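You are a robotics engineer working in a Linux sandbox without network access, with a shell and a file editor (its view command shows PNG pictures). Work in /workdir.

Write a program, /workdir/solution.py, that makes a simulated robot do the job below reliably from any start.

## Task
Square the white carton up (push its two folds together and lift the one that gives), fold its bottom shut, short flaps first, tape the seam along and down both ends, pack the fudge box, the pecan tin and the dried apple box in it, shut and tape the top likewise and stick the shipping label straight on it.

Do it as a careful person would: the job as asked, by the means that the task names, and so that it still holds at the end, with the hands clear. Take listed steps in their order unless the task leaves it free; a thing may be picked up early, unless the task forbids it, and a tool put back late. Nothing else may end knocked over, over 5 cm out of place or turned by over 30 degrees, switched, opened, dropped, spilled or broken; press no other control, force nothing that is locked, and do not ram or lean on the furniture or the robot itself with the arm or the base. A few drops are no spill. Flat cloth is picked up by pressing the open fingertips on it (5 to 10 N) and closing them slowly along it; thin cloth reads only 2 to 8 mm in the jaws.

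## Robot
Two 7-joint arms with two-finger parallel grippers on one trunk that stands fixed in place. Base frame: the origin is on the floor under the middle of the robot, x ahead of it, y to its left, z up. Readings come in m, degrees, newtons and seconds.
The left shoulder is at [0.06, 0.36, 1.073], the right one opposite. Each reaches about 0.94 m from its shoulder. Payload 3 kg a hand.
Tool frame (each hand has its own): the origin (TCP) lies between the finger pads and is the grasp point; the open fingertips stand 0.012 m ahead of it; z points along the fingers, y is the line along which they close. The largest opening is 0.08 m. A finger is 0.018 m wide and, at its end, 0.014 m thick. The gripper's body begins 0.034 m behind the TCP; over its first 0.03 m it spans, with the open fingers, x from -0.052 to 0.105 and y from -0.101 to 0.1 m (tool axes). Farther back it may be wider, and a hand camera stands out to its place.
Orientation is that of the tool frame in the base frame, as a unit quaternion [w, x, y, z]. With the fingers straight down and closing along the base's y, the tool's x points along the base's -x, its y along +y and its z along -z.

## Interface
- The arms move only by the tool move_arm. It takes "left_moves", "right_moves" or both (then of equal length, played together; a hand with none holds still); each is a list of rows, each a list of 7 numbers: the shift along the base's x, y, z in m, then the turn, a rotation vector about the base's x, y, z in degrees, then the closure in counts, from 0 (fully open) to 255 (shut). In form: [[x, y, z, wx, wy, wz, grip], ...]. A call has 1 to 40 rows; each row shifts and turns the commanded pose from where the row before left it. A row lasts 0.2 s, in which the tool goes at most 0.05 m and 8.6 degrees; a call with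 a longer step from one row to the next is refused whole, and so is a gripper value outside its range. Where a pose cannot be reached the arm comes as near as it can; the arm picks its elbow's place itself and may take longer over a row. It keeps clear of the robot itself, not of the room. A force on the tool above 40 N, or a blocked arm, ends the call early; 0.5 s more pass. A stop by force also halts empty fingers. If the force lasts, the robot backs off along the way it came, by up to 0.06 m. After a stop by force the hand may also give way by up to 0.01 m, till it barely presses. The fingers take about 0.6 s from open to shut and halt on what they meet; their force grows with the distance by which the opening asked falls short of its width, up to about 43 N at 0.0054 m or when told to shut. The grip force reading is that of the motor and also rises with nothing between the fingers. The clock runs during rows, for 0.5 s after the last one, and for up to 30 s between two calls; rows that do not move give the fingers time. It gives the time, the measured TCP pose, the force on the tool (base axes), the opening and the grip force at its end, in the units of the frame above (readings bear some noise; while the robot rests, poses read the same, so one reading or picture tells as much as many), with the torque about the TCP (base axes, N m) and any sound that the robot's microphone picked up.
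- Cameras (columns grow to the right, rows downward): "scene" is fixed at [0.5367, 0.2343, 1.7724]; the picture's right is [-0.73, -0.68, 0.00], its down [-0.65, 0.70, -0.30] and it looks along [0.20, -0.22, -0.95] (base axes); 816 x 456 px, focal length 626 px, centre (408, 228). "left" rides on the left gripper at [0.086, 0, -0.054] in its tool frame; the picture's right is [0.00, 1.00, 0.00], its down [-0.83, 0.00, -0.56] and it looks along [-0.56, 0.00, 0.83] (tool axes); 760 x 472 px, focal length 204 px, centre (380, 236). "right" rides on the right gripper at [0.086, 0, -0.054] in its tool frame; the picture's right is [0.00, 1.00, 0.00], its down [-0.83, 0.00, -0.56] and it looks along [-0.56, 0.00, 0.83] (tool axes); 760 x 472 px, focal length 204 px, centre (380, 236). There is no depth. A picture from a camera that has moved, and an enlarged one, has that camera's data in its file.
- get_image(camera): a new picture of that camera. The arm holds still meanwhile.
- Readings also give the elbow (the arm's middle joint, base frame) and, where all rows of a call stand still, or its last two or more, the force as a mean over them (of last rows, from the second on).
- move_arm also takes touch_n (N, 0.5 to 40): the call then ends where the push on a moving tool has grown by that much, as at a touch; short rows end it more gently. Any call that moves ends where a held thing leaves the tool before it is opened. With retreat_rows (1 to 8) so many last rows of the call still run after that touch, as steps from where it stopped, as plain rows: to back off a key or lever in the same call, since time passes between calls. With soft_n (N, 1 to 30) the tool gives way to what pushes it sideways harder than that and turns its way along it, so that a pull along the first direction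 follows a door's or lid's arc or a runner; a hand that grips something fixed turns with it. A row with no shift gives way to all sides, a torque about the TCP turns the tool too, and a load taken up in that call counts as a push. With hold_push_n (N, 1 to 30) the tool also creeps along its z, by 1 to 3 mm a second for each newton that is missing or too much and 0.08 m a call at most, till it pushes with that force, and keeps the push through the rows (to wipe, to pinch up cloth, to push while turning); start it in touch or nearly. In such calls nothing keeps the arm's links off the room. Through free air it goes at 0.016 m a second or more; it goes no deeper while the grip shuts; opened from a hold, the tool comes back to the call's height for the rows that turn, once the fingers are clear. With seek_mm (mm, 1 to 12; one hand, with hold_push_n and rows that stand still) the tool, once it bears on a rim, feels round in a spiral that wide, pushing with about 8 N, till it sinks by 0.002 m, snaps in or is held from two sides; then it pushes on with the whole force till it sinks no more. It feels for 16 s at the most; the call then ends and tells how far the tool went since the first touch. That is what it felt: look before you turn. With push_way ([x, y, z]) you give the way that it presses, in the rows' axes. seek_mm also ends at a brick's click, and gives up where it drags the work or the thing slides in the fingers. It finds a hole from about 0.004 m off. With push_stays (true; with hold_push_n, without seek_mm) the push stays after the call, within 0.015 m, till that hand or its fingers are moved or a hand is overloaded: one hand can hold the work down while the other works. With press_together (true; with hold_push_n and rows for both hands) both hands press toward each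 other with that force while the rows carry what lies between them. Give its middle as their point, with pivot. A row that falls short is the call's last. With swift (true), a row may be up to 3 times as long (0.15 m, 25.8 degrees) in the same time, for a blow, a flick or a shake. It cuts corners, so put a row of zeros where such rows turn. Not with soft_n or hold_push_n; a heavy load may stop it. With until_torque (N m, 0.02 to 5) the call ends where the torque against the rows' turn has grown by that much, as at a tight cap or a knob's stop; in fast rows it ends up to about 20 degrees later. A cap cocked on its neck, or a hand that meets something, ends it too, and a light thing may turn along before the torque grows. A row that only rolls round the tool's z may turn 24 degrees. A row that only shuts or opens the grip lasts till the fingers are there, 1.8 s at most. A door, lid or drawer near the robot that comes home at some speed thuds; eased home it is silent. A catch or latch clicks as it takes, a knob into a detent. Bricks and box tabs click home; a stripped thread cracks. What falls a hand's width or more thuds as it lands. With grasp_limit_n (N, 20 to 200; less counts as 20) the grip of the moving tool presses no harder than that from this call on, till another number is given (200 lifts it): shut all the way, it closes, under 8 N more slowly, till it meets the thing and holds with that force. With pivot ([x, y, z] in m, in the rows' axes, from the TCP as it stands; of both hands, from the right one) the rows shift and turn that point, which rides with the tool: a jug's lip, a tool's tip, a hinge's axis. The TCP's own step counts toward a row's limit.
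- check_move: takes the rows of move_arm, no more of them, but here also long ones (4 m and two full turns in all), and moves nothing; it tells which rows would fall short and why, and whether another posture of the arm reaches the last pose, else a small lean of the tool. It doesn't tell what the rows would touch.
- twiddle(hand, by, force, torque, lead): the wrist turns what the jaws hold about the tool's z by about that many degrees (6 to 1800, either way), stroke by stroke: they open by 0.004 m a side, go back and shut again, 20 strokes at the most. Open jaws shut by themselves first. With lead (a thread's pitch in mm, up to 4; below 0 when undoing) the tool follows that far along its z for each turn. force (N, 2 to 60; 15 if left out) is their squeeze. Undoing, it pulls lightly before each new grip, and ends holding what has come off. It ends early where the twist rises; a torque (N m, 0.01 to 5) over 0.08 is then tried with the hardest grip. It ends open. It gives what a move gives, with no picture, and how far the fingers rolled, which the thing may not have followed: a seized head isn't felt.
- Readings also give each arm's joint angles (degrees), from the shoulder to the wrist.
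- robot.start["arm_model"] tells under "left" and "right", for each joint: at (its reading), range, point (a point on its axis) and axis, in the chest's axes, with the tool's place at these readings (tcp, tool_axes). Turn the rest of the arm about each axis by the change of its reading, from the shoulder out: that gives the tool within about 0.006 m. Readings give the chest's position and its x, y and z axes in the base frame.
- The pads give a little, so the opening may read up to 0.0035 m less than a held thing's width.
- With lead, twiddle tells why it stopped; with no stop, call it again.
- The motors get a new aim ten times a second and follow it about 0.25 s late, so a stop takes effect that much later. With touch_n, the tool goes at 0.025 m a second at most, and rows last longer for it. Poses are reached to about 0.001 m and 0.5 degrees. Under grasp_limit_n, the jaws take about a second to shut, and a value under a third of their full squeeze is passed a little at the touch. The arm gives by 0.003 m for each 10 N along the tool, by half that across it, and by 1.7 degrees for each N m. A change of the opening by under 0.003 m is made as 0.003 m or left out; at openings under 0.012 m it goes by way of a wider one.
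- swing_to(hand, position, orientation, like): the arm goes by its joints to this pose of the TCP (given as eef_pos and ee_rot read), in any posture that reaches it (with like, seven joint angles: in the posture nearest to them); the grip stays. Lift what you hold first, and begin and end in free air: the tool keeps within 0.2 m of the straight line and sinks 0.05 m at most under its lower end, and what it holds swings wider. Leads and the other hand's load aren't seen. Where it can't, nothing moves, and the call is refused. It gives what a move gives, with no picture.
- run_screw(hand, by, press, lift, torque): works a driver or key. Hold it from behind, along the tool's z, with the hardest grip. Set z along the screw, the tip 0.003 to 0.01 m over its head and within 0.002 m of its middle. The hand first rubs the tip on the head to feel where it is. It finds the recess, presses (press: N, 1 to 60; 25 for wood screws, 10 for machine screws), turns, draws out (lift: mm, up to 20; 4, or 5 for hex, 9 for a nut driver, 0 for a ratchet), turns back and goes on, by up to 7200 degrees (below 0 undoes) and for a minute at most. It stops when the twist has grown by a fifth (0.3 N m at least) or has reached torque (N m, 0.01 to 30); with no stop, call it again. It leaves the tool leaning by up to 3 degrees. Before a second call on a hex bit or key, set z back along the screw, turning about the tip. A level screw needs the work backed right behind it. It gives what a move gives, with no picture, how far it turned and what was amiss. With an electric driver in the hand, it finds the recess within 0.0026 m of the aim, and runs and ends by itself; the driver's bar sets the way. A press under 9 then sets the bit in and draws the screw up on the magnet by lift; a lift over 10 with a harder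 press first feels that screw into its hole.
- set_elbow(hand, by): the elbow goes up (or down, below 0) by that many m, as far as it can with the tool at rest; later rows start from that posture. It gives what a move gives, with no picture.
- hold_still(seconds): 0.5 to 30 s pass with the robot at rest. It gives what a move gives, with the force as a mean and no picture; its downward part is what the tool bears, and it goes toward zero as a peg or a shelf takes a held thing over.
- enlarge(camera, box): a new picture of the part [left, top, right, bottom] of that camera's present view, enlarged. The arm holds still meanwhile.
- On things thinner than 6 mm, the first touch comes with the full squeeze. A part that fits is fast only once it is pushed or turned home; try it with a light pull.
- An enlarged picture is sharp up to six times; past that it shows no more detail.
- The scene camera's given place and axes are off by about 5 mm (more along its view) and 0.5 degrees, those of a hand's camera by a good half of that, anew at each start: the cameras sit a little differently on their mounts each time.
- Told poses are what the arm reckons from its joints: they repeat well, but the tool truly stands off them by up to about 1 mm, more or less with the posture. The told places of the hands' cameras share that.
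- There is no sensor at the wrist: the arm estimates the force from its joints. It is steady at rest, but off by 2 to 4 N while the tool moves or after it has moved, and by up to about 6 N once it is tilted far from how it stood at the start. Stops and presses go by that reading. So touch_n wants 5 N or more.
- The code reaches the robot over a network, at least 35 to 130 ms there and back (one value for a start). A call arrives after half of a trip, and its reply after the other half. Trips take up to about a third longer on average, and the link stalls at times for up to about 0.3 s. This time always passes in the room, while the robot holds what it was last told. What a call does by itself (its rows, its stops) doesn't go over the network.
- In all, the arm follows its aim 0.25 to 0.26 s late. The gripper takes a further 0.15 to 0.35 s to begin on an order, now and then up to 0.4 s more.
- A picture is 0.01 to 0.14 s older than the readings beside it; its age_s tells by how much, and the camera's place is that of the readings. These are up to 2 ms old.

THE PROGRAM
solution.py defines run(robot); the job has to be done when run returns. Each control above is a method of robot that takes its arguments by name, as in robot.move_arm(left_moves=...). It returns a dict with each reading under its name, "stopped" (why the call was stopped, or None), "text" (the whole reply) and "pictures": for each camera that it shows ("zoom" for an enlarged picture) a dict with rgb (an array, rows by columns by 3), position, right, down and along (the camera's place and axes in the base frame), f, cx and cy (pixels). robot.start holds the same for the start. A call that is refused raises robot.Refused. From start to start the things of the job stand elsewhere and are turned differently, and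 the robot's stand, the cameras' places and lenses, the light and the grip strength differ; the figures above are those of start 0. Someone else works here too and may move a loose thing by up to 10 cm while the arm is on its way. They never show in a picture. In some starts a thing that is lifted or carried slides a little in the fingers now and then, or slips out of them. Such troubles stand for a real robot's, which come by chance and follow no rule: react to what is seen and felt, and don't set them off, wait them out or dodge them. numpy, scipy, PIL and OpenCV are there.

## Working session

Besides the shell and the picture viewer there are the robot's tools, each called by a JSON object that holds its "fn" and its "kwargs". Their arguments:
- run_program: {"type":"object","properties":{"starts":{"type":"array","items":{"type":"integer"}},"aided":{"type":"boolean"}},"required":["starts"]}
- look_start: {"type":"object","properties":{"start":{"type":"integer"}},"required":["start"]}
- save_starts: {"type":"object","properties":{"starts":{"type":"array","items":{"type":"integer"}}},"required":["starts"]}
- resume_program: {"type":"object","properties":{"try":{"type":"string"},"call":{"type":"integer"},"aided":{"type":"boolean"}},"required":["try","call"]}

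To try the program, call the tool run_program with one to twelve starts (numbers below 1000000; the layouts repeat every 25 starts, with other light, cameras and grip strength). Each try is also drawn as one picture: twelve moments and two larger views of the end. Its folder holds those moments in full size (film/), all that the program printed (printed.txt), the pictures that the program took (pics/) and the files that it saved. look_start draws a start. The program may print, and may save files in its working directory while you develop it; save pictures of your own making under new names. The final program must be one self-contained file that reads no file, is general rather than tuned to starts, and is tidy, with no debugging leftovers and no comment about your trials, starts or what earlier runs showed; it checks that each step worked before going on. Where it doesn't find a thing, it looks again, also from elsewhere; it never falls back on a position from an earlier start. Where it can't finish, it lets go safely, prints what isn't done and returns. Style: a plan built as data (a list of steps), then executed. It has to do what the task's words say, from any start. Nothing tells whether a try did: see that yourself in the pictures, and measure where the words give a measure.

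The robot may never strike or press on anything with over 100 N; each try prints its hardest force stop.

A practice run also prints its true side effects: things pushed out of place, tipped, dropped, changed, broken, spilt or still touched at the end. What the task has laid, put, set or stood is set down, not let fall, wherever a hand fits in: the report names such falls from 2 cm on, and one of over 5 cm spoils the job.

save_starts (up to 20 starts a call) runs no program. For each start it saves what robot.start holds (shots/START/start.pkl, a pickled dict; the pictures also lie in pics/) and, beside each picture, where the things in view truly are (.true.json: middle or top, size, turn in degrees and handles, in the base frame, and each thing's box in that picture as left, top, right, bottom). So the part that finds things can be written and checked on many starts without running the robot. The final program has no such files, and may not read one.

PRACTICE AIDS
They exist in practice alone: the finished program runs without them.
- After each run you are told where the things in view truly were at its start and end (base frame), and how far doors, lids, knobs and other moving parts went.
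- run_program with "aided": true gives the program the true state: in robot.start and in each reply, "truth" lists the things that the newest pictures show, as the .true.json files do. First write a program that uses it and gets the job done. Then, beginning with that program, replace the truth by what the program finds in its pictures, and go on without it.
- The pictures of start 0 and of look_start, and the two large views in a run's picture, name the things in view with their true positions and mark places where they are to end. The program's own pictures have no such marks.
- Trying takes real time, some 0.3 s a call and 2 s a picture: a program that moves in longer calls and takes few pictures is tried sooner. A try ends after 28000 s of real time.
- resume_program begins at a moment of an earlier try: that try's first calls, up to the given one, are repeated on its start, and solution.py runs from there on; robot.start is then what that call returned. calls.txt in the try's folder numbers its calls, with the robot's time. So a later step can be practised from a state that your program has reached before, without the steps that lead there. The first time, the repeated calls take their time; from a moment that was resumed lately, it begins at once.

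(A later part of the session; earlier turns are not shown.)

```bash
cd /workdir && cat src/e_job.py src/f_run.py
```

```text
# ---------------------------------------------------------------- the job

class Job(Handling):
    """The steps of the job. Each raises Trouble unless it has worked, and can then be begun again."""

    def survey(self):
        scene = self.scene
        for views in self.lookouts():
            scene.chart_table(views)
            if not scene.carton:
                scene.seek_flat_carton(views)
            missing = [name for name in KINDS if name not in scene.things and not scene.seek(name, views)]
            if scene.carton and not missing:
                scene.chart_clutter(views)
                self.station = self.choose_station()
                return
        raise Trouble("not found: " + ", ".join(missing or [CARTON]))

    def choose_station(self):
        """The place to work on the carton: well on the table, clear of fixed things and within reach."""
        scene = self.scene
        spots = GRID[(GRID[..., 0] > 0.54) & (GRID[..., 0] < 0.82) & (abs(GRID[..., 1] - 0.15) < 0.25)][::3]
        fixed = scene.heights(but=[*LOOSE, CARTON])
        loose = [scene.heights_of(name) for name in LOOSE]
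        needed = ceiling(np.vstack([scene.things[GUN].roof(), hand_points(scene.things[GUN].pose(GUN_GRASP)),
                                    hand_points(scene.things[FEEDER].pose(peeling(-0.02, 0.007, 0.024)))]))
        stretch = np.linalg.norm(spots[:, :2] - self.rig.arms[RIGHT].shoulder[:2], axis=1)
        farthest, choices = pinching(LEFT, scene.carton._replace(shear=90, rim=ON_BOTTOM), -35, 0, 72), []
        for yaw in range(-15, 6, 5):
            room, lid = (spots[:, None] + points @ rot(Z, yaw).T for points in (WORK_ROOM, LID))
            feet = spots[:, None] + block((-0.095, 0.095), (-END, END), [0]) @ rot(Z, yaw).T
            cost = 60 * np.maximum(0, stretch - 0.79) + 15 * abs(spots[:, 0] - 0.67) + 10 * abs(spots[:, 1] - 0.13) + 0.03 * abs(yaw)
            cost += 500 * np.maximum(0, 0.015 - self.rig.arms[LEFT].slack(farthest.turned(rot(Z, yaw)).moved(spots)))
            cost += 3 * (cells(fixed, room) > room[..., 2]).sum(axis=1) + 500 * cells(depth(~scene.table), feet).max(axis=1)
            cost += sum((cells(chart, room) > room[..., 2]).any(axis=1) for chart in loose) + 4 * pokes(lid, needed)
            choices.append((cost.min(), Place(*spots[cost.argmin(), :2], yaw)))
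        return min(choices)[1]

    # -------- squaring and turning the carton

    def squaring_place(self):
        """The best place to square the carton at, and the room that it takes there and on the way there."""
        scene, start = self.scene, self.scene.carton.place
        stages = [squaring(2, 0, 0.022), squaring(40, 0.14), squaring(90, 0.14)]
        sheet = lattice(((-0.127, 0.127), (-FOLD, FOLD), (0, 0)), 0.015)
        needs = [sheet] + [hand_points(pose) for stage in stages for pose in stage.values()]
        if start.yaw < -90:
            needs += [sheet @ rot(Z, turn) for turn in range(15, 180, 15)]
        needs = np.vstack(needs)
        needs = needs[needs[:, 2] < 0.08]
        charts = [(40, scene.heights(but=[*LOOSE, CARTON]))] + [(2, scene.heights_of(name)) for name in LOOSE]
        offside = depth(depth(scene.table) < 0.03)

        def room(place):
            way = [start.toward(place._replace(yaw=start.yaw), part).point(sheet) for part in (0.5, 1)]
            return np.vstack([place.point(needs), *way])

        def cost(place):
            points = room(place)
            slack = min(self.rig.arms[side].slack(place.pose(stage[side])) for stage in stages for side in HANDS)
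            cramp = self.rig.arms[LEFT].slack(place.shifted(0, -0.06).pose(lifting(ON_FLAPS, 0, 0).backed(0.05))) - 0.43
            hits = [weight * min(1, (cells(chart, points) > points[:, 2]).sum() / weight) for weight, chart in charts]
            return (sum(hits) + 300 * max(0, 0.015 - slack) + 15 * max(0, 0.68 - place.x) + (place != start) + 5 * place.distance(start)
                    + 200 * max(0, cramp) + 300 * cells(offside, place.point(block([-0.05], (-0.18, FOLD), [0]))).max())

        shifts = [(x, y) for x in sweep(-0.1, 0.1, 0.02) for y in sweep(-0.1, 0.14, 0.02)]
        yaws = {wrap(start.yaw, 180), self.station.yaw}
        best = min([start] + [Place(start.x + x, start.y + y, yaw) for x, y in shifts for yaw in yaws],
                   key=lambda place: cost(place) + 100 * (place.yaw < -90))
        return best, room(best)

    def drag(self, goal):
        """Press on the flat carton and slide it to the goal."""
        rig, carton = self.rig, self.scene.carton
        start = carton.place
        path = [start.pose(DRAGGING)] + [goal._replace(yaw=yaw).pose(DRAGGING) for yaw in sweep(start.yaw, goal.yaw, 4)]
        self.outcomes = [carton.at(start.toward(goal, part)) for part in (0.4, 0.7, 1)]
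        self.travel(BASE, {LEFT: path[0].moved(0.025 * Z)}, 0.14, {LEFT: path})
        rig.move(start, {LEFT: [DRAGGING]}, 0.004)
        rig.move(BASE, {LEFT: path}, 0.01)
        rig.shift(LEFT, 0.03 * Z, 0.01)
        self.observe(*self.outcomes[1:])

    def clear_table(self):
        """Move aside what would be in the way of the work, and the carton to where both its folds are free."""
        self.go_home(*HANDS)
        for _ in range(4):
            goal, room = self.squaring_place()
            for name in (TIN, APPLE, FUDGE, GUN):
                self.make_handy(name, np.vstack([room, self.station.point(WORK_ROOM)]))
            if goal == self.scene.carton.place or self.scene.carton.shear > 15:
                return
            self.drag(goal)
        raise Trouble("the carton does not slide to where there is room")

    def square_up(self):
        """Push the folds together, lift the right one, and fold a short flap in to keep the carton square."""
        rig, carton = self.rig, self.scene.carton
        if carton.shear > SQUARE:
            return
        shear = carton.shear if carton.shear > 15 else 2
        place = carton.place.shifted(0, WIDTH / 2 * (cos(shear) - 1))
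        slide = float(np.clip(WIDTH / 2 - place.local(self.station.point((0, 0, 0)))[1], 0.08, 0.14))
        squared, ready = place.shifted(0, WIDTH / 2 - slide), squaring(shear, 0, 0.022)
        stages = both(lambda side: [squaring(angle, slide)[side] for angle in [shear, *RISE[RISE[:, 0] > shear + 3, 0]]])
        reach_in = [tip_at(vec(0, 0.14, 0.06), lean(LEFT, 60), PAD, 0.03), locking(0, 0.03), locking(0, 0.004)]
        fold_in = [locking(angle) for angle in sweep(0, 110, 5)]
        then = {**stages, LEFT: stages[LEFT] + [pose.moved((WIDTH / 2 - slide) * Y) for pose in reach_in + fold_in]}
        self.outcomes = [carton.at(squared, shear=angle) for angle in (40, 85)]
        self.travel(place, both(lambda side: ready[side].moved(0.02 * Z)), 0.14, then, direct=True)
        rig.move(place, both(lambda side: [ready[side]]), 0.005)
        rig.move(place, both(lambda side: stages[side][:3]), 0.003)
        rig.move(place, both(lambda side: stages[side][2:]), 0.007, 3.5)
        rig.grip([RIGHT], 0.07)
        rig.shift(RIGHT, -0.009 * Z, 0.002)
        rig.move(squared, {LEFT: reach_in}, 0.02)
        rig.move(squared, {LEFT: fold_in}, 0.007)
        rig.move(squared, {LEFT: [locking(angle) for angle in sweep(105, 30, 15)] + [locking(30, 0.04)]}, 0.02)
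        rig.move(squared, {RIGHT: [tip_at(vec(0, -0.125, 0.175), lean(RIGHT, 20), PAD, 0.07)]}, 0.01)
        if self.observe(carton.at(squared, shear=85, left=50)).shear < SQUARE:
            raise Trouble("the carton has not stayed square")

    def stand_up(self):
        """Take the carton by a long flap and stand it at the station, mouth up."""
        rig, carton = self.rig, self.scene.carton
        if carton.lying:
            rim, place = carton.rim, carton.place
            ready = place.pose(lifting(rim, 0, 0.05))
            path = [place.toward(self.station, angle / 90).pose(lifting(rim, angle, 0, 0.004 + 0.004 * sin(2 * angle))) for angle in sweep(0, 90, 5)]
            self.outcomes = [carton.at(place.toward(self.station, part), lying=part < 0.5) for part in (0.4, 0.6, 1)]
            self.travel(BASE, {LEFT: ready.backed(0.05)}, 0.24, {LEFT: path}, direct=True)
            rig.move(BASE, {LEFT: [ready]}, 0.02)
            self.pinch(LEFT)
            rig.move(BASE, {LEFT: path}, 0.02, 6)
            rig.grip([LEFT], 0.03)
            rig.move(BASE, {LEFT: [rig.aim[LEFT].backed(0.06)]})
            if self.observe(*self.outcomes[::2]).lying:
                raise Trouble("the carton has not stood up")
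        self.centre()

    def lay_down(self):
        """Clasp the carton between both hands and lay it on its side, its open end toward the robot."""
        rig, carton = self.rig, self.scene.carton
        if carton.lying:
            return
        place = carton.place
        self.outcomes = [Carton(*place, 180 - carton.shear, 0, 0, 0, 0, ON_BOTTOM, True)]
        rig.fly(place, both(lambda side: [clasping(side, 0, -0.03, 0.05), clasping(side, 0, -0.012)]))
        rig.move(place, both(lambda side: [clasping(side, 0, 0.007)]), 0.004)
        rig.move(place, both(lambda side: [clasping(side, angle, 0.007, 0.008) for angle in sweep(0, 90, 6)]), 0.012, 6.1)
        rig.move(place, both(lambda side: [clasping(side, 90, 0.007, 0.001), clasping(side, 90, -0.003, 0.001)]), 0.004)
        rig.move(place, both(lambda side: [clasping(side, 90, -0.02), clasping(side, 90, -0.03, 0.1)]), 0.03)
        if not self.observe().lying:
            raise Trouble("the carton has not turned over")

    def spin(self):
        """Turn the shut carton by quarter turns till its taped end has come to the right."""
        rig, scene = self.rig, self.scene
        for _ in range(6):
            scene.carton = scene.carton._replace(yaw=self.station.yaw + (scene.carton.yaw - self.station.yaw + 15) % 180 - 15)
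            if scene.carton.yaw < self.station.yaw + 25:
                if self.taped(RIGHT):
                    return
                self.centre()
            carton, turned = scene.carton, scene.carton.yaw - self.station.yaw
            wall, half, offset = (0, SIDE, 0.085) if turned < 75 else (90, END, 0.042)
            place, at, first = carton.place._replace(yaw=self.station.yaw), partial(nudging, carton.rim, half, offset), turned - wall
            self.outcomes = [carton._replace(yaw=place.yaw + wall + angle) for angle in (45, 90)]
            rig.fly(place, {side: [at(side, first, 0.015, 0.06)] for side in HANDS})
            rig.move(place, {side: [at(side, first, 0.015)] for side in HANDS}, 0.02)
            if max(rig.give(side)[2] for side in HANDS) > 0.008:
                raise Trouble("a finger has come down on the carton")
            rig.move(place, {side: [at(side, angle) for angle in sweep(first, 90, 5)] for side in HANDS}, 0.012)
            rig.move(place, {side: [at(side, 90, 0.012), at(side, 90, 0.015, 0.06)] for side in HANDS}, 0.02)
            self.observe(self.outcomes[1])
        raise Trouble("the carton has not turned round")

    # -------- flaps

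    def fold_short_flaps(self):
        """Fold both short flaps in and leave the left hand holding them down."""
        rig, carton = self.rig, self.scene.carton
        if max(carton.near, carton.far) > 25 and min(carton.left, carton.right) > 45:
            return
        place, rim = carton.place, carton.rim
        start = {LEFT: carton.left, RIGHT: carton.right}
        ready = both(lambda side: pushing_in(side, rim, start[side], 0.008 if start[side] < -20 else 0.014))
        rig.fly(place, both(lambda side: [ready[side].moved((0, side * 0.035, 0.08))]))
        rig.move(place, both(lambda side: [ready[side].moved((0, side * 0.035, 0.008)), ready[side]]), 0.03)
        together = abs(start[LEFT] - start[RIGHT]) < 30
        for sides in [HANDS] if together else [[side] for side in sorted(HANDS, key=start.get, reverse=True)]:
            count = len(sweep(start[sides[0]], 103, 8))
            rig.move(place, {side: [pushing_in(side, rim, angle) for angle in np.linspace(start[side], 103, count)]
                             + [pushing_in(side, rim, 103, -0.006)] for side in sides}, 0.008)
        rig.move(place, {LEFT: [pushing_in(LEFT, rim, angle, 0.004) for angle in (90, 60)]
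                         + [tip_at(vec(0, 0.13, rim + 0.09), lean(LEFT, 60), PAD, 0.05)]}, 0.02)
        place = self.observe(carton._replace(left=58, right=105), hands=[LEFT]).place
        rig.fly(place, {LEFT: [bridging(rim, 0.07, 0.11), bridging(rim, 0.02, 0.06)]})
        rig.move(place, {LEFT: [bridging(rim, 0.016, 0.04), bridging(rim, 0.004, 0.015), bridging(rim, 0, -0.004)]}, 0.008)
        rig.move(place, {RIGHT: [pushing_in(RIGHT, rim, 90, 0.01), tip_at(vec(-0.02, -0.15, rim + 0.045), lean(RIGHT, 70), PAD, 0.05)]}, 0.02)
        if self.observe(self.scene.carton._replace(left=90, right=90), hands=[RIGHT]).right < 68:
            raise Trouble("the short flaps are not down")
        self.scene.carton = self.scene.carton._replace(far=carton.far)

    def fold_long_flaps(self):
        """Crease both long flaps in over the short ones, which then stay under them."""
        rig, carton = self.rig, self.scene.carton
        place, rim, tilt = carton.place, carton.rim, 85

        def seize(side, angle):
            rig.fly(place, {side: [pinching(side, carton, angle, 0.05, tilt, 0.06).moved(0.04 * Z),
                                   pinching(side, carton, angle, 0.05, tilt, 0.04)]},
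                    {side: [pinching(side, carton, later, 0, tilt) for later in (angle, 40, 75)]}, direct=True)
            rig.move(place, {side: [pinching(side, carton, angle, 0.05, tilt)]}, 0.02)
            self.pinch(side)

        def bend(sides, first, last, step=5):
            rig.move(place, {side: [pinching(side, carton, angle, 0, tilt) for angle in sweep(first, last, step)] for side in sides}, 0.015)

        def release(side):
            rig.grip([side], 0.03)
            rig.move(place, {side: [pinching(side, carton, 45, 0.03, tilt, 0.045)]}, 0.02)

        seize(RIGHT, carton.near)
        bend([RIGHT], carton.near, 40)
        rig.move(BASE, {LEFT: [rig.aim[LEFT].backed(0.11).jaws(0.05)]}, 0.03)
        bend([RIGHT], 40, 74)
        rig.fly(place, {LEFT: [tip_at(vec(0.05, 0.17, carton.rim + 0.13), lean(LEFT, 60), PAD, 0.05)]})
        seize(LEFT, carton.far)
        bend([LEFT], carton.far, 75)
        bend(HANDS, 70, 50, 8)
        release(RIGHT)
        rig.fly(place, {RIGHT: [holding(rim, 0.1, OPEN, 0.06), holding(rim, 0.07, OPEN).moved(-0.007 * X)]})
        rig.move(place, {RIGHT: [holding(rim, 0.05, OPEN).moved(-0.007 * X), holding(rim, 0.036, OPEN)]}, 0.005)
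        release(LEFT)
        rig.move(place, {RIGHT: [holding(rim, 0.03, OPEN), holding(rim, 0.012, 0.05), holding(rim, 0, 0.03)]}, 0.004)
        rig.move(place, {RIGHT: [holding(rim, 0.08, 0.05)]}, 0.012)
        carton = self.observe(carton._replace(near=47, far=45))
        if min(carton.near, carton.far) < 30:
            raise Trouble("the long flaps have not stayed folded")
< truncated lines 243-246 >
...g, self.scene.carton
        place, rim, first = carton.place, carton.rim, min(0, -carton.left, -carton.right)
        rig.fly(place, both(lambda side: [pushing_out(side, rim, first, 0.015).moved(0.05 * Z)]))
        rig.move(place, both(lambda side: [pushing_out(side, rim, first, 0.012)]), 0.02)
        rig.move(place, both(lambda side: [pushing_out(side, rim, angle) for angle in sweep(first, 120, 6)]), 0.008)
        rig.move(place, both(lambda side: [pushing_out(side, rim, angle) for angle in sweep(105, 60, 15)]
                             + [pushing_out(side, rim, 50, 0.05)]), 0.02)
        if not self.observe(carton._replace(left=-64, right=-64)).spread:
            raise Trouble("the short flaps have not stayed open")

    def spread_long_flaps(self):
        rig, carton = self.rig, self.scene.carton
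        place, start = carton.place, {LEFT: carton.far, RIGHT: carton.near}
        reachable = [angle for angle in range(-60, -35, 5) if rig.arms[LEFT].slack(place.pose(pinching(LEFT, carton, angle, 0, 72))) > 0.02]
        peak = {LEFT: min(reachable, default=-35), RIGHT: -72}

        def clear(side, angle, opening, *shifts):
            return [pinching(side, carton, angle, opening, 72, out).moved(lift * Z) for out, lift in shifts]

        bends = both(lambda side: [pinching(side, carton, angle, 0, 72)
                                   for angle in np.r_[np.linspace(start[side], peak[side], 14), peak[side] * sweep(0.85, 0.5, 0.12)]])
        rig.fly(place, both(lambda side: clear(side, start[side], 0.04, (0.04, 0.07))), bends, direct=True)
        rig.move(place, both(lambda side: clear(side, start[side], 0.04, (0.03, 0.03), (0, 0))), 0.02)
        self.pinch(*HANDS)
        rig.move(place, bends, 0.015)
        rig.grip(HANDS, 0.03)
        rig.move(place, both(lambda side: clear(side, peak[side] / 2, 0.03, (0.04, 0.01), (0.06, 0.1))), 0.02)
        carton = self.observe(carton._replace(near=peak[RIGHT] / 2, far=peak[LEFT] / 2))
        if carton.near > -20 or carton.far > -5:
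            raise Trouble("the long flaps have not stayed open")

    # -------- taping

    def taped(self, side):
        """Whether the last look showed tape on that half of the seam and down that end of the carton."""
        carton = self.scene.carton
        strips = [block((-0.01, 0.01), side * sweep(0.01, 0.1, 0.01), [carton.rim + 0.002]),
                  block((-0.008, 0, 0.008), [side * END], carton.rim - sweep(0.012, 0.036, 0.006))]
        return all(self.views[side].shows((*TAPE, RED), carton.place.point(strip)).mean() > 0.7 for strip in strips)

    def hold_shut(self):
        """Bring both long flaps down with the right hand and press the carton onto the table."""
        rig, carton = self.rig, self.scene.carton
        place, rim, ajar = carton.place, carton.rim, min(carton.near, carton.far) < 75
        rig.fly(place, {RIGHT: [holding(rim, 0.1, OPEN, 0.04), holding(rim, 0.07, OPEN)]})
        if ajar:
            rig.move(place, {RIGHT: [holding(rim, 0.03, OPEN), holding(rim, 0.012, 0.05)]}, 0.005)
            place = self.observe(carton._replace(near=78, far=78), hands=[LEFT]).place
        rig.move(place, {RIGHT: [holding(rim, 0.01, 0.03)]}, 0.004 if ajar else 0.02)
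        rig.move(place, {RIGHT: [holding(rim, -0.003, 0.03)]}, 0.003)
        if ajar and rig.give(RIGHT)[2] > 0.0085:
            raise Trouble("the long flaps have caught on each other")
        rig.shift(RIGHT, float(np.clip(rig.give(RIGHT)[2] - 0.0105, -0.01, 0.005)) * Z, 0.003)
        self.observe(self.scene.carton._replace(near=90, far=90, left=90, right=90), hands=[LEFT])

    def feel(self, place, poses, direction, force):
        """Step the gun through the poses till the push on it has grown by the force or pries the jaws; give that pose's index."""
        rig, direction, pushes, shut = self.rig, rot(Z, place.yaw) @ direction, [], self.rig.opening(LEFT)
        for index, pose in enumerate(poses):
            rig.move(place, {LEFT: [pose] * 3}, 0.003)
            pushes.append(rig.force(LEFT) @ direction)
            if pushes[-1] > np.mean(sorted(pushes)[:2]) + force or rig.opening(LEFT) > shut + 0.0006:
                return index
        return -1

    def roll_tape(self):
        """Roll tape from past the middle of the seam to its left end and, against the right hand, down the wall; then cut it."""
        rig, carton = self.rig, self.scene.carton
        place, rim = carton.place, carton.rim

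        def at(y, z, slant):
            on_wall = y > END + 0.008 or z < 0
            return Place(0, y, on_wall * (carton.shear - 90)).pose(rolling(0, rim + z, slant))

        # The more level the gun, the harder it can press on the wall without turning in the jaws.
        chart = self.scene.heights(but=[GUN, CARTON])
        level = next((slant for slant in (82, 74) if clears(place.pose(at(0.125, -0.045, slant)), chart, 0.008)), 66)
        course = [at(0.1, 0.05, 48), at(-0.008, 0.05, 50), at(-0.008, 0.028, 50), at(0.106, 0.012, 50),
                  at(0.125, -0.045, level), at(0.13, -0.045, 28), at(0.21, -0.03, 35)]
        self.carry(place.pose(poising(rim)), [place.pose(pose) for pose in course])
        rig.move(place, {LEFT: course[:3]})
        heights = sweep(0.023, 0.003, 0.002)
        z = heights[self.feel(place, [at(-0.008, z, 50) for z in heights], Z, 6)]
        rig.move(place, {LEFT: [at(0.106, z - 0.0005, 50)]}, 0.006)
        rig.move(place, {RIGHT: [holding(rim, 0.012, 0.03), backing(carton, 0.027, 0.014), backing(carton, -0.012, 0.014), backing(carton, -0.012)]}, 0.012)
        corner = [at(END + 0.0145 * sin(angle), z - 0.009 * (1 - cos(angle)), 50 + angle / 6) for angle in range(0, 91, 15)]
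        rig.move(place, {LEFT: corner}, 0.004, 4)
        ys = sweep(END + 0.018, END - 0.014, 0.002)
        rig.move(place, {LEFT: [at(ys[0], -0.002, slant) for slant in sweep(65, level, 6)[1:]]}, 0.012)
        y = ys[self.feel(place, [at(y, -0.002, level) for y in ys], Y, 5.5)] - 0.0025
        rig.move(place, {LEFT: [at(y, -0.045, level)], RIGHT: [backing(carton, -0.04)]}, 0.005)
        slants = sweep(level, 28, 7)[1:]
        rig.move(place, {LEFT: [at(y + max(0, 0.02 * sin(47 - slant)), -0.045, slant) for slant in slants],
                         RIGHT: [backing(carton, np.interp(slant, (35, 55), (-0.025, -0.04))) for slant in slants]}, 0.013, 3.6)
        rig.move(place, {LEFT: [at(0.17, -0.045, 28)], RIGHT: [backing(carton, -0.025, 0.025)]}, 0.008)
        rig.move(place, {LEFT: course[-1:], RIGHT: [backing(carton, 0.06, 0.03)]})

    def tape_half(self):
        """Hold the flaps shut, tape the left half of the seam and the left end, and put the gun down."""
        self.ready_gun()
        self.centre()
        if self.taped(LEFT):
            return
        self.hold_shut()
        self.take(self.approach(GUN, neat=True))
        self.roll_tape()
        self.set_down(self.scene.things[GUN].place)
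        self.observe()
        if not self.taped(LEFT):
            raise Trouble("the tape has not stuck")

    def return_gun(self):
        gun, home = self.scene.things[GUN], self.gun_home
        vacant = not cells(self.scene.heights(but=[GUN, "clutter"], margin=0), gun.at(home).roof()).any()
        if vacant and (home.distance(gun) > 0.03 or abs(wrap(gun.yaw - home.yaw)) > 15) and self.choose_hold(GUN, spot=home):
            self.transfer(GUN, spot=home)

    # -------- packing and labelling

    def slot(self, thing):
        """The hand's pose for letting go of a thing low in the carton, clear of what is in it, and how the thing then lies."""
        (_, width, height), place, arm = thing.size, self.scene.carton.place, self.rig.arms[self.held.hand]
        chart, choices = self.scene.heights(but=[thing.name, CARTON, "clutter"], margin=0), []
        for y, dip in SLOTS:
            lands = y + height * sin(dip)
            packed = thing.resting(place.shifted(packing(y, 0, dip).p[0], lands))
            under = np.maximum(cells(chart, packed.roof()), FLOOR)
            touching = under.max() + height * cos(dip) + width / 2 * abs(sin(dip))
            points = hand_points(place.pose(packing(y, 0, dip).jaws(width + 0.012)))
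            z = max(touching + 0.003 * (dip == 0), 0.047 if dip else 0.071, (cells(chart, points) - points[:, 2]).max() + 0.003)
            cost = 30 * (z - touching) + 200 * max(0, under.max() + height - 0.087) + (under < under.max() - 0.005).mean()
            cost += 500 * max(0, 0.004 - arm.slack(place.pose(packing(y, 0.2, dip))))
            choices.append((cost + 0.01 * abs(dip) + 5 * abs(lands - PACKING_ORDER[thing.name]), y, z, dip, packed._replace(lift=under.max())))
        _, y, z, dip, packed = min(choices)
        return packing(y, z, dip), packed

    def packed(self, thing):
        return self.scene.carton.holds(thing) and thing.roof()[:, 2].max() < ON_BOTTOM - 0.005

    def pack(self, name):
        rig, scene = self.rig, self.scene
        if self.packed(scene.things[name]):
            return
        self.make_handy(name)
        self.centre()
        self.take(self.approach(name, neat=True))
        (down, packed), place, hand = self.slot(scene.things[name]), scene.carton.place, self.held.hand
        above = down.moved((0.13 + packed.size[2] - down.p[2]) * Z)
        self.carry(place.pose(above))
        rig.move(place, {hand: [down.moved(0.02 * Z)]}, 0.02)
        with suppress(Trouble):
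            rig.move(place, {hand: [down]}, 0.005)
        loose = down.jaws(packed.size[1] + 0.012)
        rig.grip([hand], loose.w)
        self.held, scene.things[name] = None, packed
        rig.move(place, {hand: [loose.moved(lift * Z) for lift in (0.02, 0.22 - down.p[2])]}, 0.03)
        if not self.packed(self.sight(name, hand)):
            raise Trouble(f"the {name} is not down in the carton")
        self.observe()

    def labelled(self):
        """Whether the last look showed the label over the near half of the tape, its edge along the seam."""
        xs, ys = sweep(-0.018, 0.018, 0.001), sweep(-0.045, 0.02, 0.004)
        bare = self.views[RIGHT].shows(TAPE, self.scene.carton.place.point(block(xs, ys, [ON_BOTTOM + 0.002])))
        covered = np.ptp(xs) * (~bare).reshape(len(xs), -1).mean(axis=0)
        return covered.min() > 0.012 and abs(np.polyfit(ys, covered, 1)[0]) < sin(10)

    def lay_label(self):
        """Peel the label off the feeder, roll it onto the lid, and pin it there while the fingers come off its glue."""
        rig, scene = self.rig, self.scene
        if self.labelled():
            return
        feeder, place, hover = scene.things[FEEDER].place, scene.carton.place, peeling(-0.04, 0.16)
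        nip = [peeling(-0.018, 0.007, 0.024), peeling(0.005, 0.007, 0.024), peeling(0.007, 0.014, 0.012), peeling(0.01, 0.023)]
        lift = [peeling(x, z) for x, z in ((0.006, 0.035), (-0.006, 0.06), (-0.03, 0.1))]
        way = [Place(*feeder.toward(place, 0.4)[:2], 40).pose(nipping(-0.04, 0.26, pitch=58)), place.pose(sticking(-0.035, 0.16))]
        roll = [sticking(y, z) for y, z in ((-0.035, 0.082), (-0.05, 0.065), (-0.06, 0.046), (-0.065, 0.028))]
        self.travel(feeder, {RIGHT: hover.jaws(OPEN)}, then={RIGHT: nip + lift})
        feeder = self.sight(FEEDER, RIGHT).place
        rig.move(feeder, {RIGHT: nip[:1]}, 0.025)
        for pose in nip[1:]:
            rig.move(feeder, {RIGHT: [pose]}, 0.005, grasp_limit_n=200)
        rig.grip([RIGHT], 0)
        rig.move(feeder, {RIGHT: lift + [hover]}, 0.012)
        if scene.look(RIGHT)[0].shows(WHITE, feeder.point(lattice(((0, 0.05), (-0.03, 0.03), LABEL[:2, 2]), 0.005))).mean() > 0.4:
            raise Trouble("the label has stayed on the feeder")
        rig.fly(BASE, {RIGHT: way}, {RIGHT: [place.pose(pose) for pose in roll]}, direct=True)
        rig.move(place, {RIGHT: roll}, 0.005)
        rig.fly(place, {LEFT: [dabbing(0.06, 0.1), dabbing(0.022, 0.02)]})
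        rig.move(place, {LEFT: [dabbing(0.022, -0.002)]}, 0.003)
        rig.grip([RIGHT], 0.012)
        rig.move(place, {RIGHT: [sticking(-0.095, 0.028, 0.012)]}, 0.003)
        rig.move(place, {RIGHT: [sticking(-0.19, 0.11, 0.012)], LEFT: [dabbing(0.022, 0.03)]}, 0.03)
        self.observe()
        if not self.labelled():
            raise Trouble("the label does not lie straight on the lid")

    def press_label(self):
        rig, place = self.rig, self.scene.carton.place
        rig.fly(place, {LEFT: [dabbing(0.06, 0.1), dabbing(0.032, 0.02)]})
        for opening, ys in ((0.04, sweep(0.032, -0.063, 0.02)), (0.012, sweep(-0.054, 0.022, 0.04))):
            rig.move(place, {LEFT: [dabbing(y, z, opening) for y in ys for z in (0.009, 0.004, 0.001, -0.002, -0.002, 0.009)]})
        rig.shift(LEFT, 0.03 * Z)
        self.observe()
        if not self.labelled():
            raise Trouble("the label has not stuck")


# A step that fails is begun again from so many steps back.
Step = namedtuple("Step", "what action arguments back", defaults=[(), 0])
PLAN = [
    Step("find the things", Job.survey),
    Step("make room", Job.clear_table),
    Step("square the carton up", Job.square_up, back=1),
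    Step("stand it bottom up", Job.stand_up),
    Step("fold the bottom's short flaps", Job.fold_short_flaps),
    Step("fold the bottom's long flaps", Job.fold_long_flaps, back=1),
    Step("tape one half of the bottom", Job.tape_half),
    Step("turn the carton round", Job.spin),
    Step("tape the other half of the bottom", Job.tape_half),
    Step("lay the carton on its side", Job.lay_down),
    Step("stand it on its bottom", Job.stand_up),
    Step("spread the top's short flaps", Job.spread_short_flaps),
    Step("spread the top's long flaps", Job.spread_long_flaps),
    *(Step(f"pack the {name}", Job.pack, (name,)) for name in PACKING_ORDER),
    Step("fold the top's short flaps", Job.fold_short_flaps),
    Step("fold the top's long flaps", Job.fold_long_flaps, back=1),
    Step("tape one half of the top", Job.tape_half),
    Step("turn the carton round again", Job.spin),
    Step("tape the other half of the top", Job.tape_half),
    Step("lay the label on the lid", Job.lay_label),
    Step("press the label down", Job.press_label),
    Step("put the tape gun back", Job.return_gun),
]
ATTEMPTS = 6


def run(robot):
    job, index, failures, upset = Job(robot), 0, Counter(), False
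    while index < len(PLAN):
        step = PLAN[index]
        try:
            if upset:
                job.recover()
            step.action(job, *step.arguments)
            index, upset = index + 1, False
        except (Trouble, robot.Refused) as trouble:
            print(f"Could not {step.what}: {trouble}.")
            job.let_go()
            failures[index] += 1
            if failures[index] == ATTEMPTS:
                print("Not done: " + "; ".join(later.what for later in PLAN[index:]) + ".")
                return
            index, upset = index - step.back, True
    print("The carton is packed, taped and labelled.")
```

```bash
cd /workdir && cat src/a_base.py
```

```text
"""Square up a flat carton, shut and tape its bottom, pack it, shut and tape its top and label it.

Lengths are in metres and angles in degrees. Heights count from the table top. Each thing has its
own frame (a Place); in the carton's, x runs across it away from the robot and y along it to the left.
"""
import math
from collections import Counter, namedtuple
from contextlib import suppress
from functools import partial
from itertools import islice, product

import cv2
import numpy as np
from scipy.spatial.transform import Rotation

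X, Y, Z = np.eye(3)
LEFT, RIGHT = 1, -1
HANDS = (LEFT, RIGHT)
NAME = {LEFT: "left", RIGHT: "right"}
TABLE_TOP = 0.74 * Z


class Trouble(Exception):
    """A step did not go as it should."""


# ---------------------------------------------------------------- geometry

def cos(angle):
    return math.cos(math.radians(angle))


def sin(angle):
    return math.sin(math.radians(angle))


def wrap(angle, period=360):
    return (angle + period / 2) % period - period / 2


def bearing(v):
    return math.degrees(math.atan2(v[1], v[0]))


def vec(*values):
    return np.array(values, float)


def unit(v):
    return v / np.linalg.norm(v)


def rot(axis, angle):
    return cv2.Rodrigues(axis * math.radians(angle))[0]


def rotvec(R):
    return Rotation.from_matrix(R).as_rotvec(degrees=True)


def sweep(start, end, step):
    """Evenly spaced values from start to end, at most step apart."""
    return np.linspace(start, end, math.ceil(abs(end - start) / step) + 1)


def lean(side, angle):
    """Tool axes of a hand that leans out to that side from upright, its camera on the inside."""
    along = -Z * cos(angle) - side * Y * sin(angle)
    camera = Z * sin(angle) - side * Y * cos(angle)
    return np.column_stack([camera, np.cross(along, camera), along])


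def reaching(angle):
    """Tool axes of a hand that points along x by that angle from straight down, its camera ahead."""
    return rot(Z, -90) @ lean(RIGHT, angle)


def block(xs, ys, zs):
    return np.array([(x, y, z) for x in xs for y in ys for z in zs], float)


def lattice(sides, spacing):
    return block(*(sweep(*ends, spacing) for ends in sides))


def drum(x, y, radius, zs):
    return np.array([(x + radius * cos(a), y + radius * sin(a), z) for a in range(0, 360, 20) for z in zs])


class Pose(namedtuple("Pose", "p R w")):
    """A hand's position, axes and jaw opening."""

    def moved(self, shift):
        return Pose(self.p + shift, self.R, self.w)

    def turned(self, R):
        return Pose(R @ self.p, R @ self.R, self.w)

    def backed(self, distance):
        return self.moved(-distance * self.R[:, 2])

    def jaws(self, opening):
        return Pose(self.p, self.R, opening)


class Place(namedtuple("Place", "x y yaw")):
    """A frame that lies on the table."""

    def point(self, p):
        return np.asarray(p) @ rot(Z, self.yaw).T + (self.x, self.y, 0)

    def local(self, p):
        return (np.asarray(p) - (self.x, self.y, 0)) @ rot(Z, self.yaw)

    @property
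    def inverse(self):
        return Place(*self.local((0, 0, 0))[:2], -self.yaw)

    def pose(self, pose):
        return pose.turned(rot(Z, self.yaw)).moved((self.x, self.y, 0))

    def shifted(self, x, y, turn=0):
        return Place(*self.point((x, y, 0))[:2], self.yaw + turn)

    def toward(self, other, part):
        return Place(*(a + (b - a) * part for a, b in zip(self, other)))

    def distance(self, other):
        return math.hypot(self[0] - other[0], self[1] - other[1])


BASE = Place(0, 0, 0)


# ---------------------------------------------------------------- the robot

TIP, PAD, FINGER, OPEN = 0.0115, 0.009, 0.014, 0.08
HAND_BODY = [
    ((-0.022, 0.022), (-0.103, 0.103), (-0.11, -0.037)),
    ((-0.052, -0.028), (-0.016, 0.016), (-0.083, -0.048)),
    ((0.072, 0.112), (-0.016, 0.016), (-0.088, -0.052)),
    ((-0.042, 0.042), (-0.042, 0.042), (-0.29, -0.11)),
]
ELBOW_OUT = vec(-40, 40, 45, 105, 70, 60, 35)
EASY, CLEAR = 3, 0.22
POSTURES = [ELBOW_OUT, vec(0, 45, 0, 85, 0, 50, -40), vec(0, 45, 0, 85, 0, 50, -160)]


def finger_blocks(opening):
    half = opening / 2
    return [((-PAD, PAD), (side * (half + inner), side * (half + outer)), zs) for side in (1, -1)
            for inner, outer, zs in ((0, FINGER, (-0.008, TIP)), (0.005, 0.025, (-0.04, -0.02)))]


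def tip_at(point, R, edge, opening):
    """The pose that puts the line x = edge of the fingertips at the point."""
    return Pose(point - R @ vec(edge, 0, TIP), R, opening)


def jacobian(tool, points, axes):
    return np.vstack([np.cross(axes, tool - points).T, 0.3 * axes.T])


class Arm:
    """An arm's kinematics."""

    def __init__(self, model, chest, chest_axes):
        turn = np.array(chest_axes, float).T
        self.zero = np.array(model["at"], float)
        self.low, self.high = np.array(model["range"], float).T + ((2,), (-2,))
        self.points = np.array(model["point"]) @ turn.T + chest
        self.axes = np.array([unit(turn @ axis) for axis in model["axis"]])
        self.tcp = turn @ model["tcp"] + chest
        self.tool = Rotation.from_matrix(turn @ np.array(model["tool_axes"]).T).as_matrix()
        self.shoulder = self.points[0]

    def forward(self, joints):
        """The tool's position and axes, and each joint's point and axis."""
        R, shift = np.eye(3), np.zeros(3)
        points, axes = np.empty((2, 7, 3))
        for i, angle in enumerate(joints - self.zero):
            points[i], axes[i] = R @ self.points[i] + shift, R @ self.axes[i]
            R = R @ rot(self.axes[i], angle)
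            shift = points[i] - R @ self.points[i]
        return R @ self.tcp + shift, R @ self.tool, points, axes

    def solve(self, pose, joints, rounds=25, keep_elbow=False):
        """Joint angles near the given ones that reach the pose, and by how much they miss it."""
        joints = np.array(joints, float)
        for _ in range(rounds):
            p, R, points, axes = self.forward(joints)
            error = np.r_[pose.p - p, 0.3 * cv2.Rodrigues(pose.R @ R.T)[0].ravel()]
            miss = np.linalg.norm(error)
            if miss < 3e-4:
                break
            error *= min(1, 0.08 / miss)
            rates = jacobian(p, points, axes)
            rates[:, 2] *= not keep_elbow
            for _ in range(2):
                change = rates.T @ np.linalg.solve(rates @ rates.T + 4e-4 * np.eye(6), error)
                stuck = np.where(change < 0, joints <= self.low, joints >= self.high)
                if not stuck.any():
                    break
                rates[:, stuck] = 0
            joints = np.clip(joints + np.degrees(change), self.low, self.high)
        return joints, miss

    def margin(self, joints):
        return np.minimum(joints - self.low, self.high - joints).min()

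    def follow(self, poses, joints):
        """The joint angles after tracking the poses, and the strain of that: over EASY the arm may fall short."""
        strain = 0
        for pose in poses:
            reached, miss = self.solve(pose, joints)
            leap, margin = np.abs(reached - joints).max(), self.margin(reached)
            strain = max(strain, 2000 * max(0, miss - 0.0005) + 0.1 * max(0, leap - 25) + 0.15 * max(0, 15 - margin))
            joints = reached
        return joints, strain

    def swivel(self, pose, joints, way):
        """The postures for the pose that follow one another as the elbow swings one way."""
        postures, heading = [], way * np.eye(7)[2]
        for _ in range(12):
            p, _, points, axes = self.forward(joints)
            idle = np.linalg.svd(jacobian(p, points, axes))[2][-1]
            heading = idle * np.sign(idle @ heading)
            joints, miss = self.solve(pose, np.clip(joints + 15 * heading, self.low, self.high))
            if miss > 0.001 or abs(joints[0]) > 115:
                break
            postures.append(joints)
        return postures

    def reaches(self, pose):
        """Whether some posture takes the pose well within the joints' ranges."""
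        found = (self.solve(pose, start, 50) for start in POSTURES)
        return self.slack(pose) > 0.004 and any(miss < 0.001 and self.margin(joints) > 6 for joints, miss in found)

    def slack(self, pose):
        """How much farther the arm could stretch at this pose."""
        x, y, z = ((self.shoulder - pose.backed(0.21).p) @ pose.R).T
        return 0.718 - np.hypot(np.hypot(x, y) - 0.088, z)

    def drawn_in(self, pose):
        """The pose, moved level toward the shoulder if it would stretch the arm out."""
        return pose.moved(unit((self.shoulder - pose.backed(0.21).p) * (1, 1, 0)) * max(0, 0.012 - self.slack(pose)))


def between(start, end, long_way=False):
    """Poses that tip the tool over by the shortest way and roll it the short or the long way round."""
    axis = np.cross(start.R[:, 2], end.R[:, 2])
    tilt = math.degrees(math.atan2(np.linalg.norm(axis), start.R[:, 2] @ end.R[:, 2]))
    axis = unit(axis) if tilt > 1e-3 else X
    roll = rotvec((rot(axis, tilt) @ start.R).T @ end.R)[2]
    roll -= 360 * np.sign(roll) * long_way
    count = int(max(np.linalg.norm(end.p - start.p) / 0.045, math.hypot(tilt, roll) / 8.3)) + 1
    return [Pose(start.p + (end.p - start.p) * part, rot(axis, tilt * part) @ start.R @ rot(Z, roll * part), end.w)
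            for part in np.arange(1, count + 1) / count]


def line(poses):
    return [pose for start, end in zip(poses, poses[1:]) for pose in between(start, end)]


def over(start, goal, height=0.28):
    """The corners of a way to the goal that keeps at least so high."""
    return [pose.moved(Z * (height - pose.p[2])) for pose in (start, goal) if pose.p[2] < height - 0.01] + [goal]


class Rig:
    """The robot's controls, in terms of poses."""

    def __init__(self, robot):
        self.robot, self.reading = robot, robot.start
        chest = np.array(robot.start["chest position"]) - TABLE_TOP
        self.arms = {h: Arm(robot.start["arm_model"][NAME[h]], chest, robot.start["chest axes"]) for h in HANDS}
        self.aim = {h: self.pose(h) for h in HANDS}

    def read(self, hand, key):
        return np.array(self.reading[f"{NAME[hand]}_{key}"], float)

    def pose(self, hand):
        R = Rotation.from_quat(np.roll(self.read(hand, "ee_rot"), -1)).as_matrix()
        return Pose(self.read(hand, "eef_pos") - TABLE_TOP, R, self.opening(hand))

    def opening(self, hand):
        return float(self.read(hand, "gripper_width"))

    def joints(self, hand):
        return self.read(hand, "joint angles")

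    def force(self, hand):
        return self.read(hand, "mean force" if f"{NAME[hand]}_mean force" in self.reading else "force")

    def give(self, hand):
        """How far the hand is held off its aim."""
        return self.pose(hand).p - self.aim[hand].p

    def resync(self, hands):
        for hand in hands:
            self.aim[hand] = self.pose(hand).jaws(self.aim[hand].w)

    def note(self, reading):
        self.reading = reading
        if reading["stopped"]:
            self.resync(HANDS)
            raise Trouble(f"a move was stopped ({reading['stopped']})")

    def move(self, place, paths, step=0.04, turn=8, **options):
        """Take each hand in straight lines through its poses, which are given in the place's frame."""
        rows = {hand: [] for hand in paths}
        for i in range(max(map(len, paths.values()))):
            legs = {}
            for hand, path in paths.items():
                start, end = self.aim[hand], place.pose(path[min(i, len(path) - 1)])
                legs[hand], self.aim[hand] = np.r_[end.p - start.p, rotvec(end.R @ start.R.T)], end
            count = max(math.ceil(max(np.linalg.norm(leg[:3]) / step, np.linalg.norm(leg[3:]) / turn, 1) - 1e-6)
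                        for leg in legs.values())
            for hand, leg in legs.items():
                closure = float(np.clip(255 * (1 - self.aim[hand].w / OPEN), 0, 255))
                rows[hand] += [(leg / count).tolist() + [closure]] * count
        for first in range(0, max(map(len, rows.values())), 40):
            moves = {f"{NAME[hand]}_moves": rows[hand][first:first + 40] for hand in paths}
            self.note(self.robot.move_arm(**moves, **options))
        short = [hand for hand in paths if np.linalg.norm(self.give(hand)) > 0.025]
        if short:
            self.resync(short)
            raise Trouble(f"the {NAME[short[0]]} hand fell short of its aim")

    def route(self, hand, poses, then=(), direct=False):
        """A way through the poses that suits the joints, also for the poses that follow then, and its strain."""
        arm, legs = self.arms[hand], list(zip([self.aim[hand], *poses], poses))
        turning = np.argmax([np.linalg.norm(rotvec(end.R @ start.R.T)) for start, end in legs])
        choices = []
        for long_way in (False, True):
            path = [pose for index, leg in enumerate(legs) for pose in between(*leg, long_way and index == turning)]
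            path[:-1] = [arm.drawn_in(pose) if pose.p[2] > CLEAR else pose for pose in path[:-1]]
            joints, strain = arm.follow(path + line([poses[-1], *then]), self.joints(hand))
            choices.append((strain + 2.5 * long_way + 0.3 * max(0, abs(joints[6] + 45) - 150), long_way, path, strain))
            if direct or choices[0][0] < 2.5:
                break
        return min(choices)[2:]

    def fly(self, place, paths, then=None, direct=False):
        """Go fast through free air, in a way that also suits the paths that follow then."""
        routes, later = {}, {}
        for hand, path in paths.items():
            later[hand] = [place.pose(pose) for pose in then[hand]] if then else []
            route = self.route(hand, [place.pose(pose) for pose in path], later[hand], direct)[0]
            self.limber(hand, route + later[hand])
            routes[hand] = self.vault(hand, route, later[hand])
        self.move(BASE, routes, 0.049, 8.5)
        for hand, route in routes.items():
            if np.linalg.norm(self.give(hand)) > 0.006 or np.linalg.norm(rotvec(self.pose(hand).R.T @ route[-1].R)) > 2.5:
                self.resync([hand])
                self.move(BASE, {hand: route[-1:]})
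            self.limber(hand, later[hand])

    def swing(self, hand, pose, like):
        """Go by the joints to the pose, in the posture nearest to the given one; tell whether there was a way to it."""
        orientation = np.roll(Rotation.from_matrix(pose.R).as_quat(), 1)
        try:
            self.note(self.robot.swing_to(hand=NAME[hand], position=(pose.p + TABLE_TOP).tolist(),
                                          orientation=orientation.tolist(), like=like.tolist()))
        except self.robot.Refused:
            return False
        self.aim[hand] = pose.jaws(self.aim[hand].w)
        return True

    def settle(self, hand, posture):
        """Take the posture where the hand is, unless the arm nearly has it."""
        if np.abs(self.joints(hand) - posture).max() > 40:
            self.swing(hand, self.aim[hand], posture)

    def limber(self, hand, poses):
        """If the coming poses would strain the arm and the hand is well clear, swing the elbow to where it suits them."""
        arm, joints, start = self.arms[hand], self.joints(hand), self.aim[hand]
        path = line([start, *poses])
        least, best = arm.follow(path, joints)[1], []
        for way in (1, -1) if least > EASY / 2 and start.p[2] > CLEAR else ():
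            postures = arm.swivel(start, joints, way)
            for count in range(2, len(postures) + 1, 2):
                if (cost := arm.follow(path, postures[count - 1])[1] + 0.2 * count) < least:
                    least, best = cost, postures[:count]
        for posture in best[::-6][::-1]:
            self.swing(hand, start, posture)

    def vault(self, hand, route, later):
        """If the route is too much for the arm, go by the joints over its high part. Give what is left of it."""
        arm, high = self.arms[hand], [index for index, pose in enumerate(route) if pose.p[2] > CLEAR]
        later = line([route[-1], *later])
        strain = arm.follow(route + later, self.joints(hand))[1]
        if not high or strain < 2 * EASY:
            return route
        rest = route[high[-1]:]
        postures = [arm.solve(rest[0], start, 60)[0] for start in POSTURES]
        strains = [arm.follow(rest + later, posture)[1] for posture in postures]
        if min(strains) > strain / 2:
            return route
        self.move(BASE, {hand: route[:high[0] + 1]}, 0.049, 8.5)
        return rest if self.swing(hand, rest[0], postures[np.argmin(strains)]) else route[high[0]:]

    def shift(self, hand, by, step=0.04):
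        self.move(BASE, {hand: [self.aim[hand].moved(by)]}, step)

    def grip(self, hands, opening, **options):
        self.move(BASE, {hand: [self.aim[hand].jaws(opening)] for hand in hands}, **options)

    def solids(self, camera):
        """The parts of the robot that may stand in the view of a hand's camera."""
        parts = []
        for hand in HANDS:
            pose, joints = self.pose(hand), self.arms[hand].forward(self.joints(hand))[2]
            fingers = [block(*sides) for sides in finger_blocks(pose.w)]
            near = [np.vstack(fingers[:2]), np.vstack(fingers[2:])]
            if hand != camera:
                near += [block(*sides) for sides in HAND_BODY]
                bulk = block(*[(-0.06, 0.06)] * 3)
                parts.append(np.vstack([joints[3] + bulk, joints[5] + bulk]))
            parts += [points @ pose.R.T + pose.p for points in near]
        return parts

    def picture(self, hand):
        return self.robot.get_image(camera=NAME[hand])["pictures"][NAME[hand]]
```

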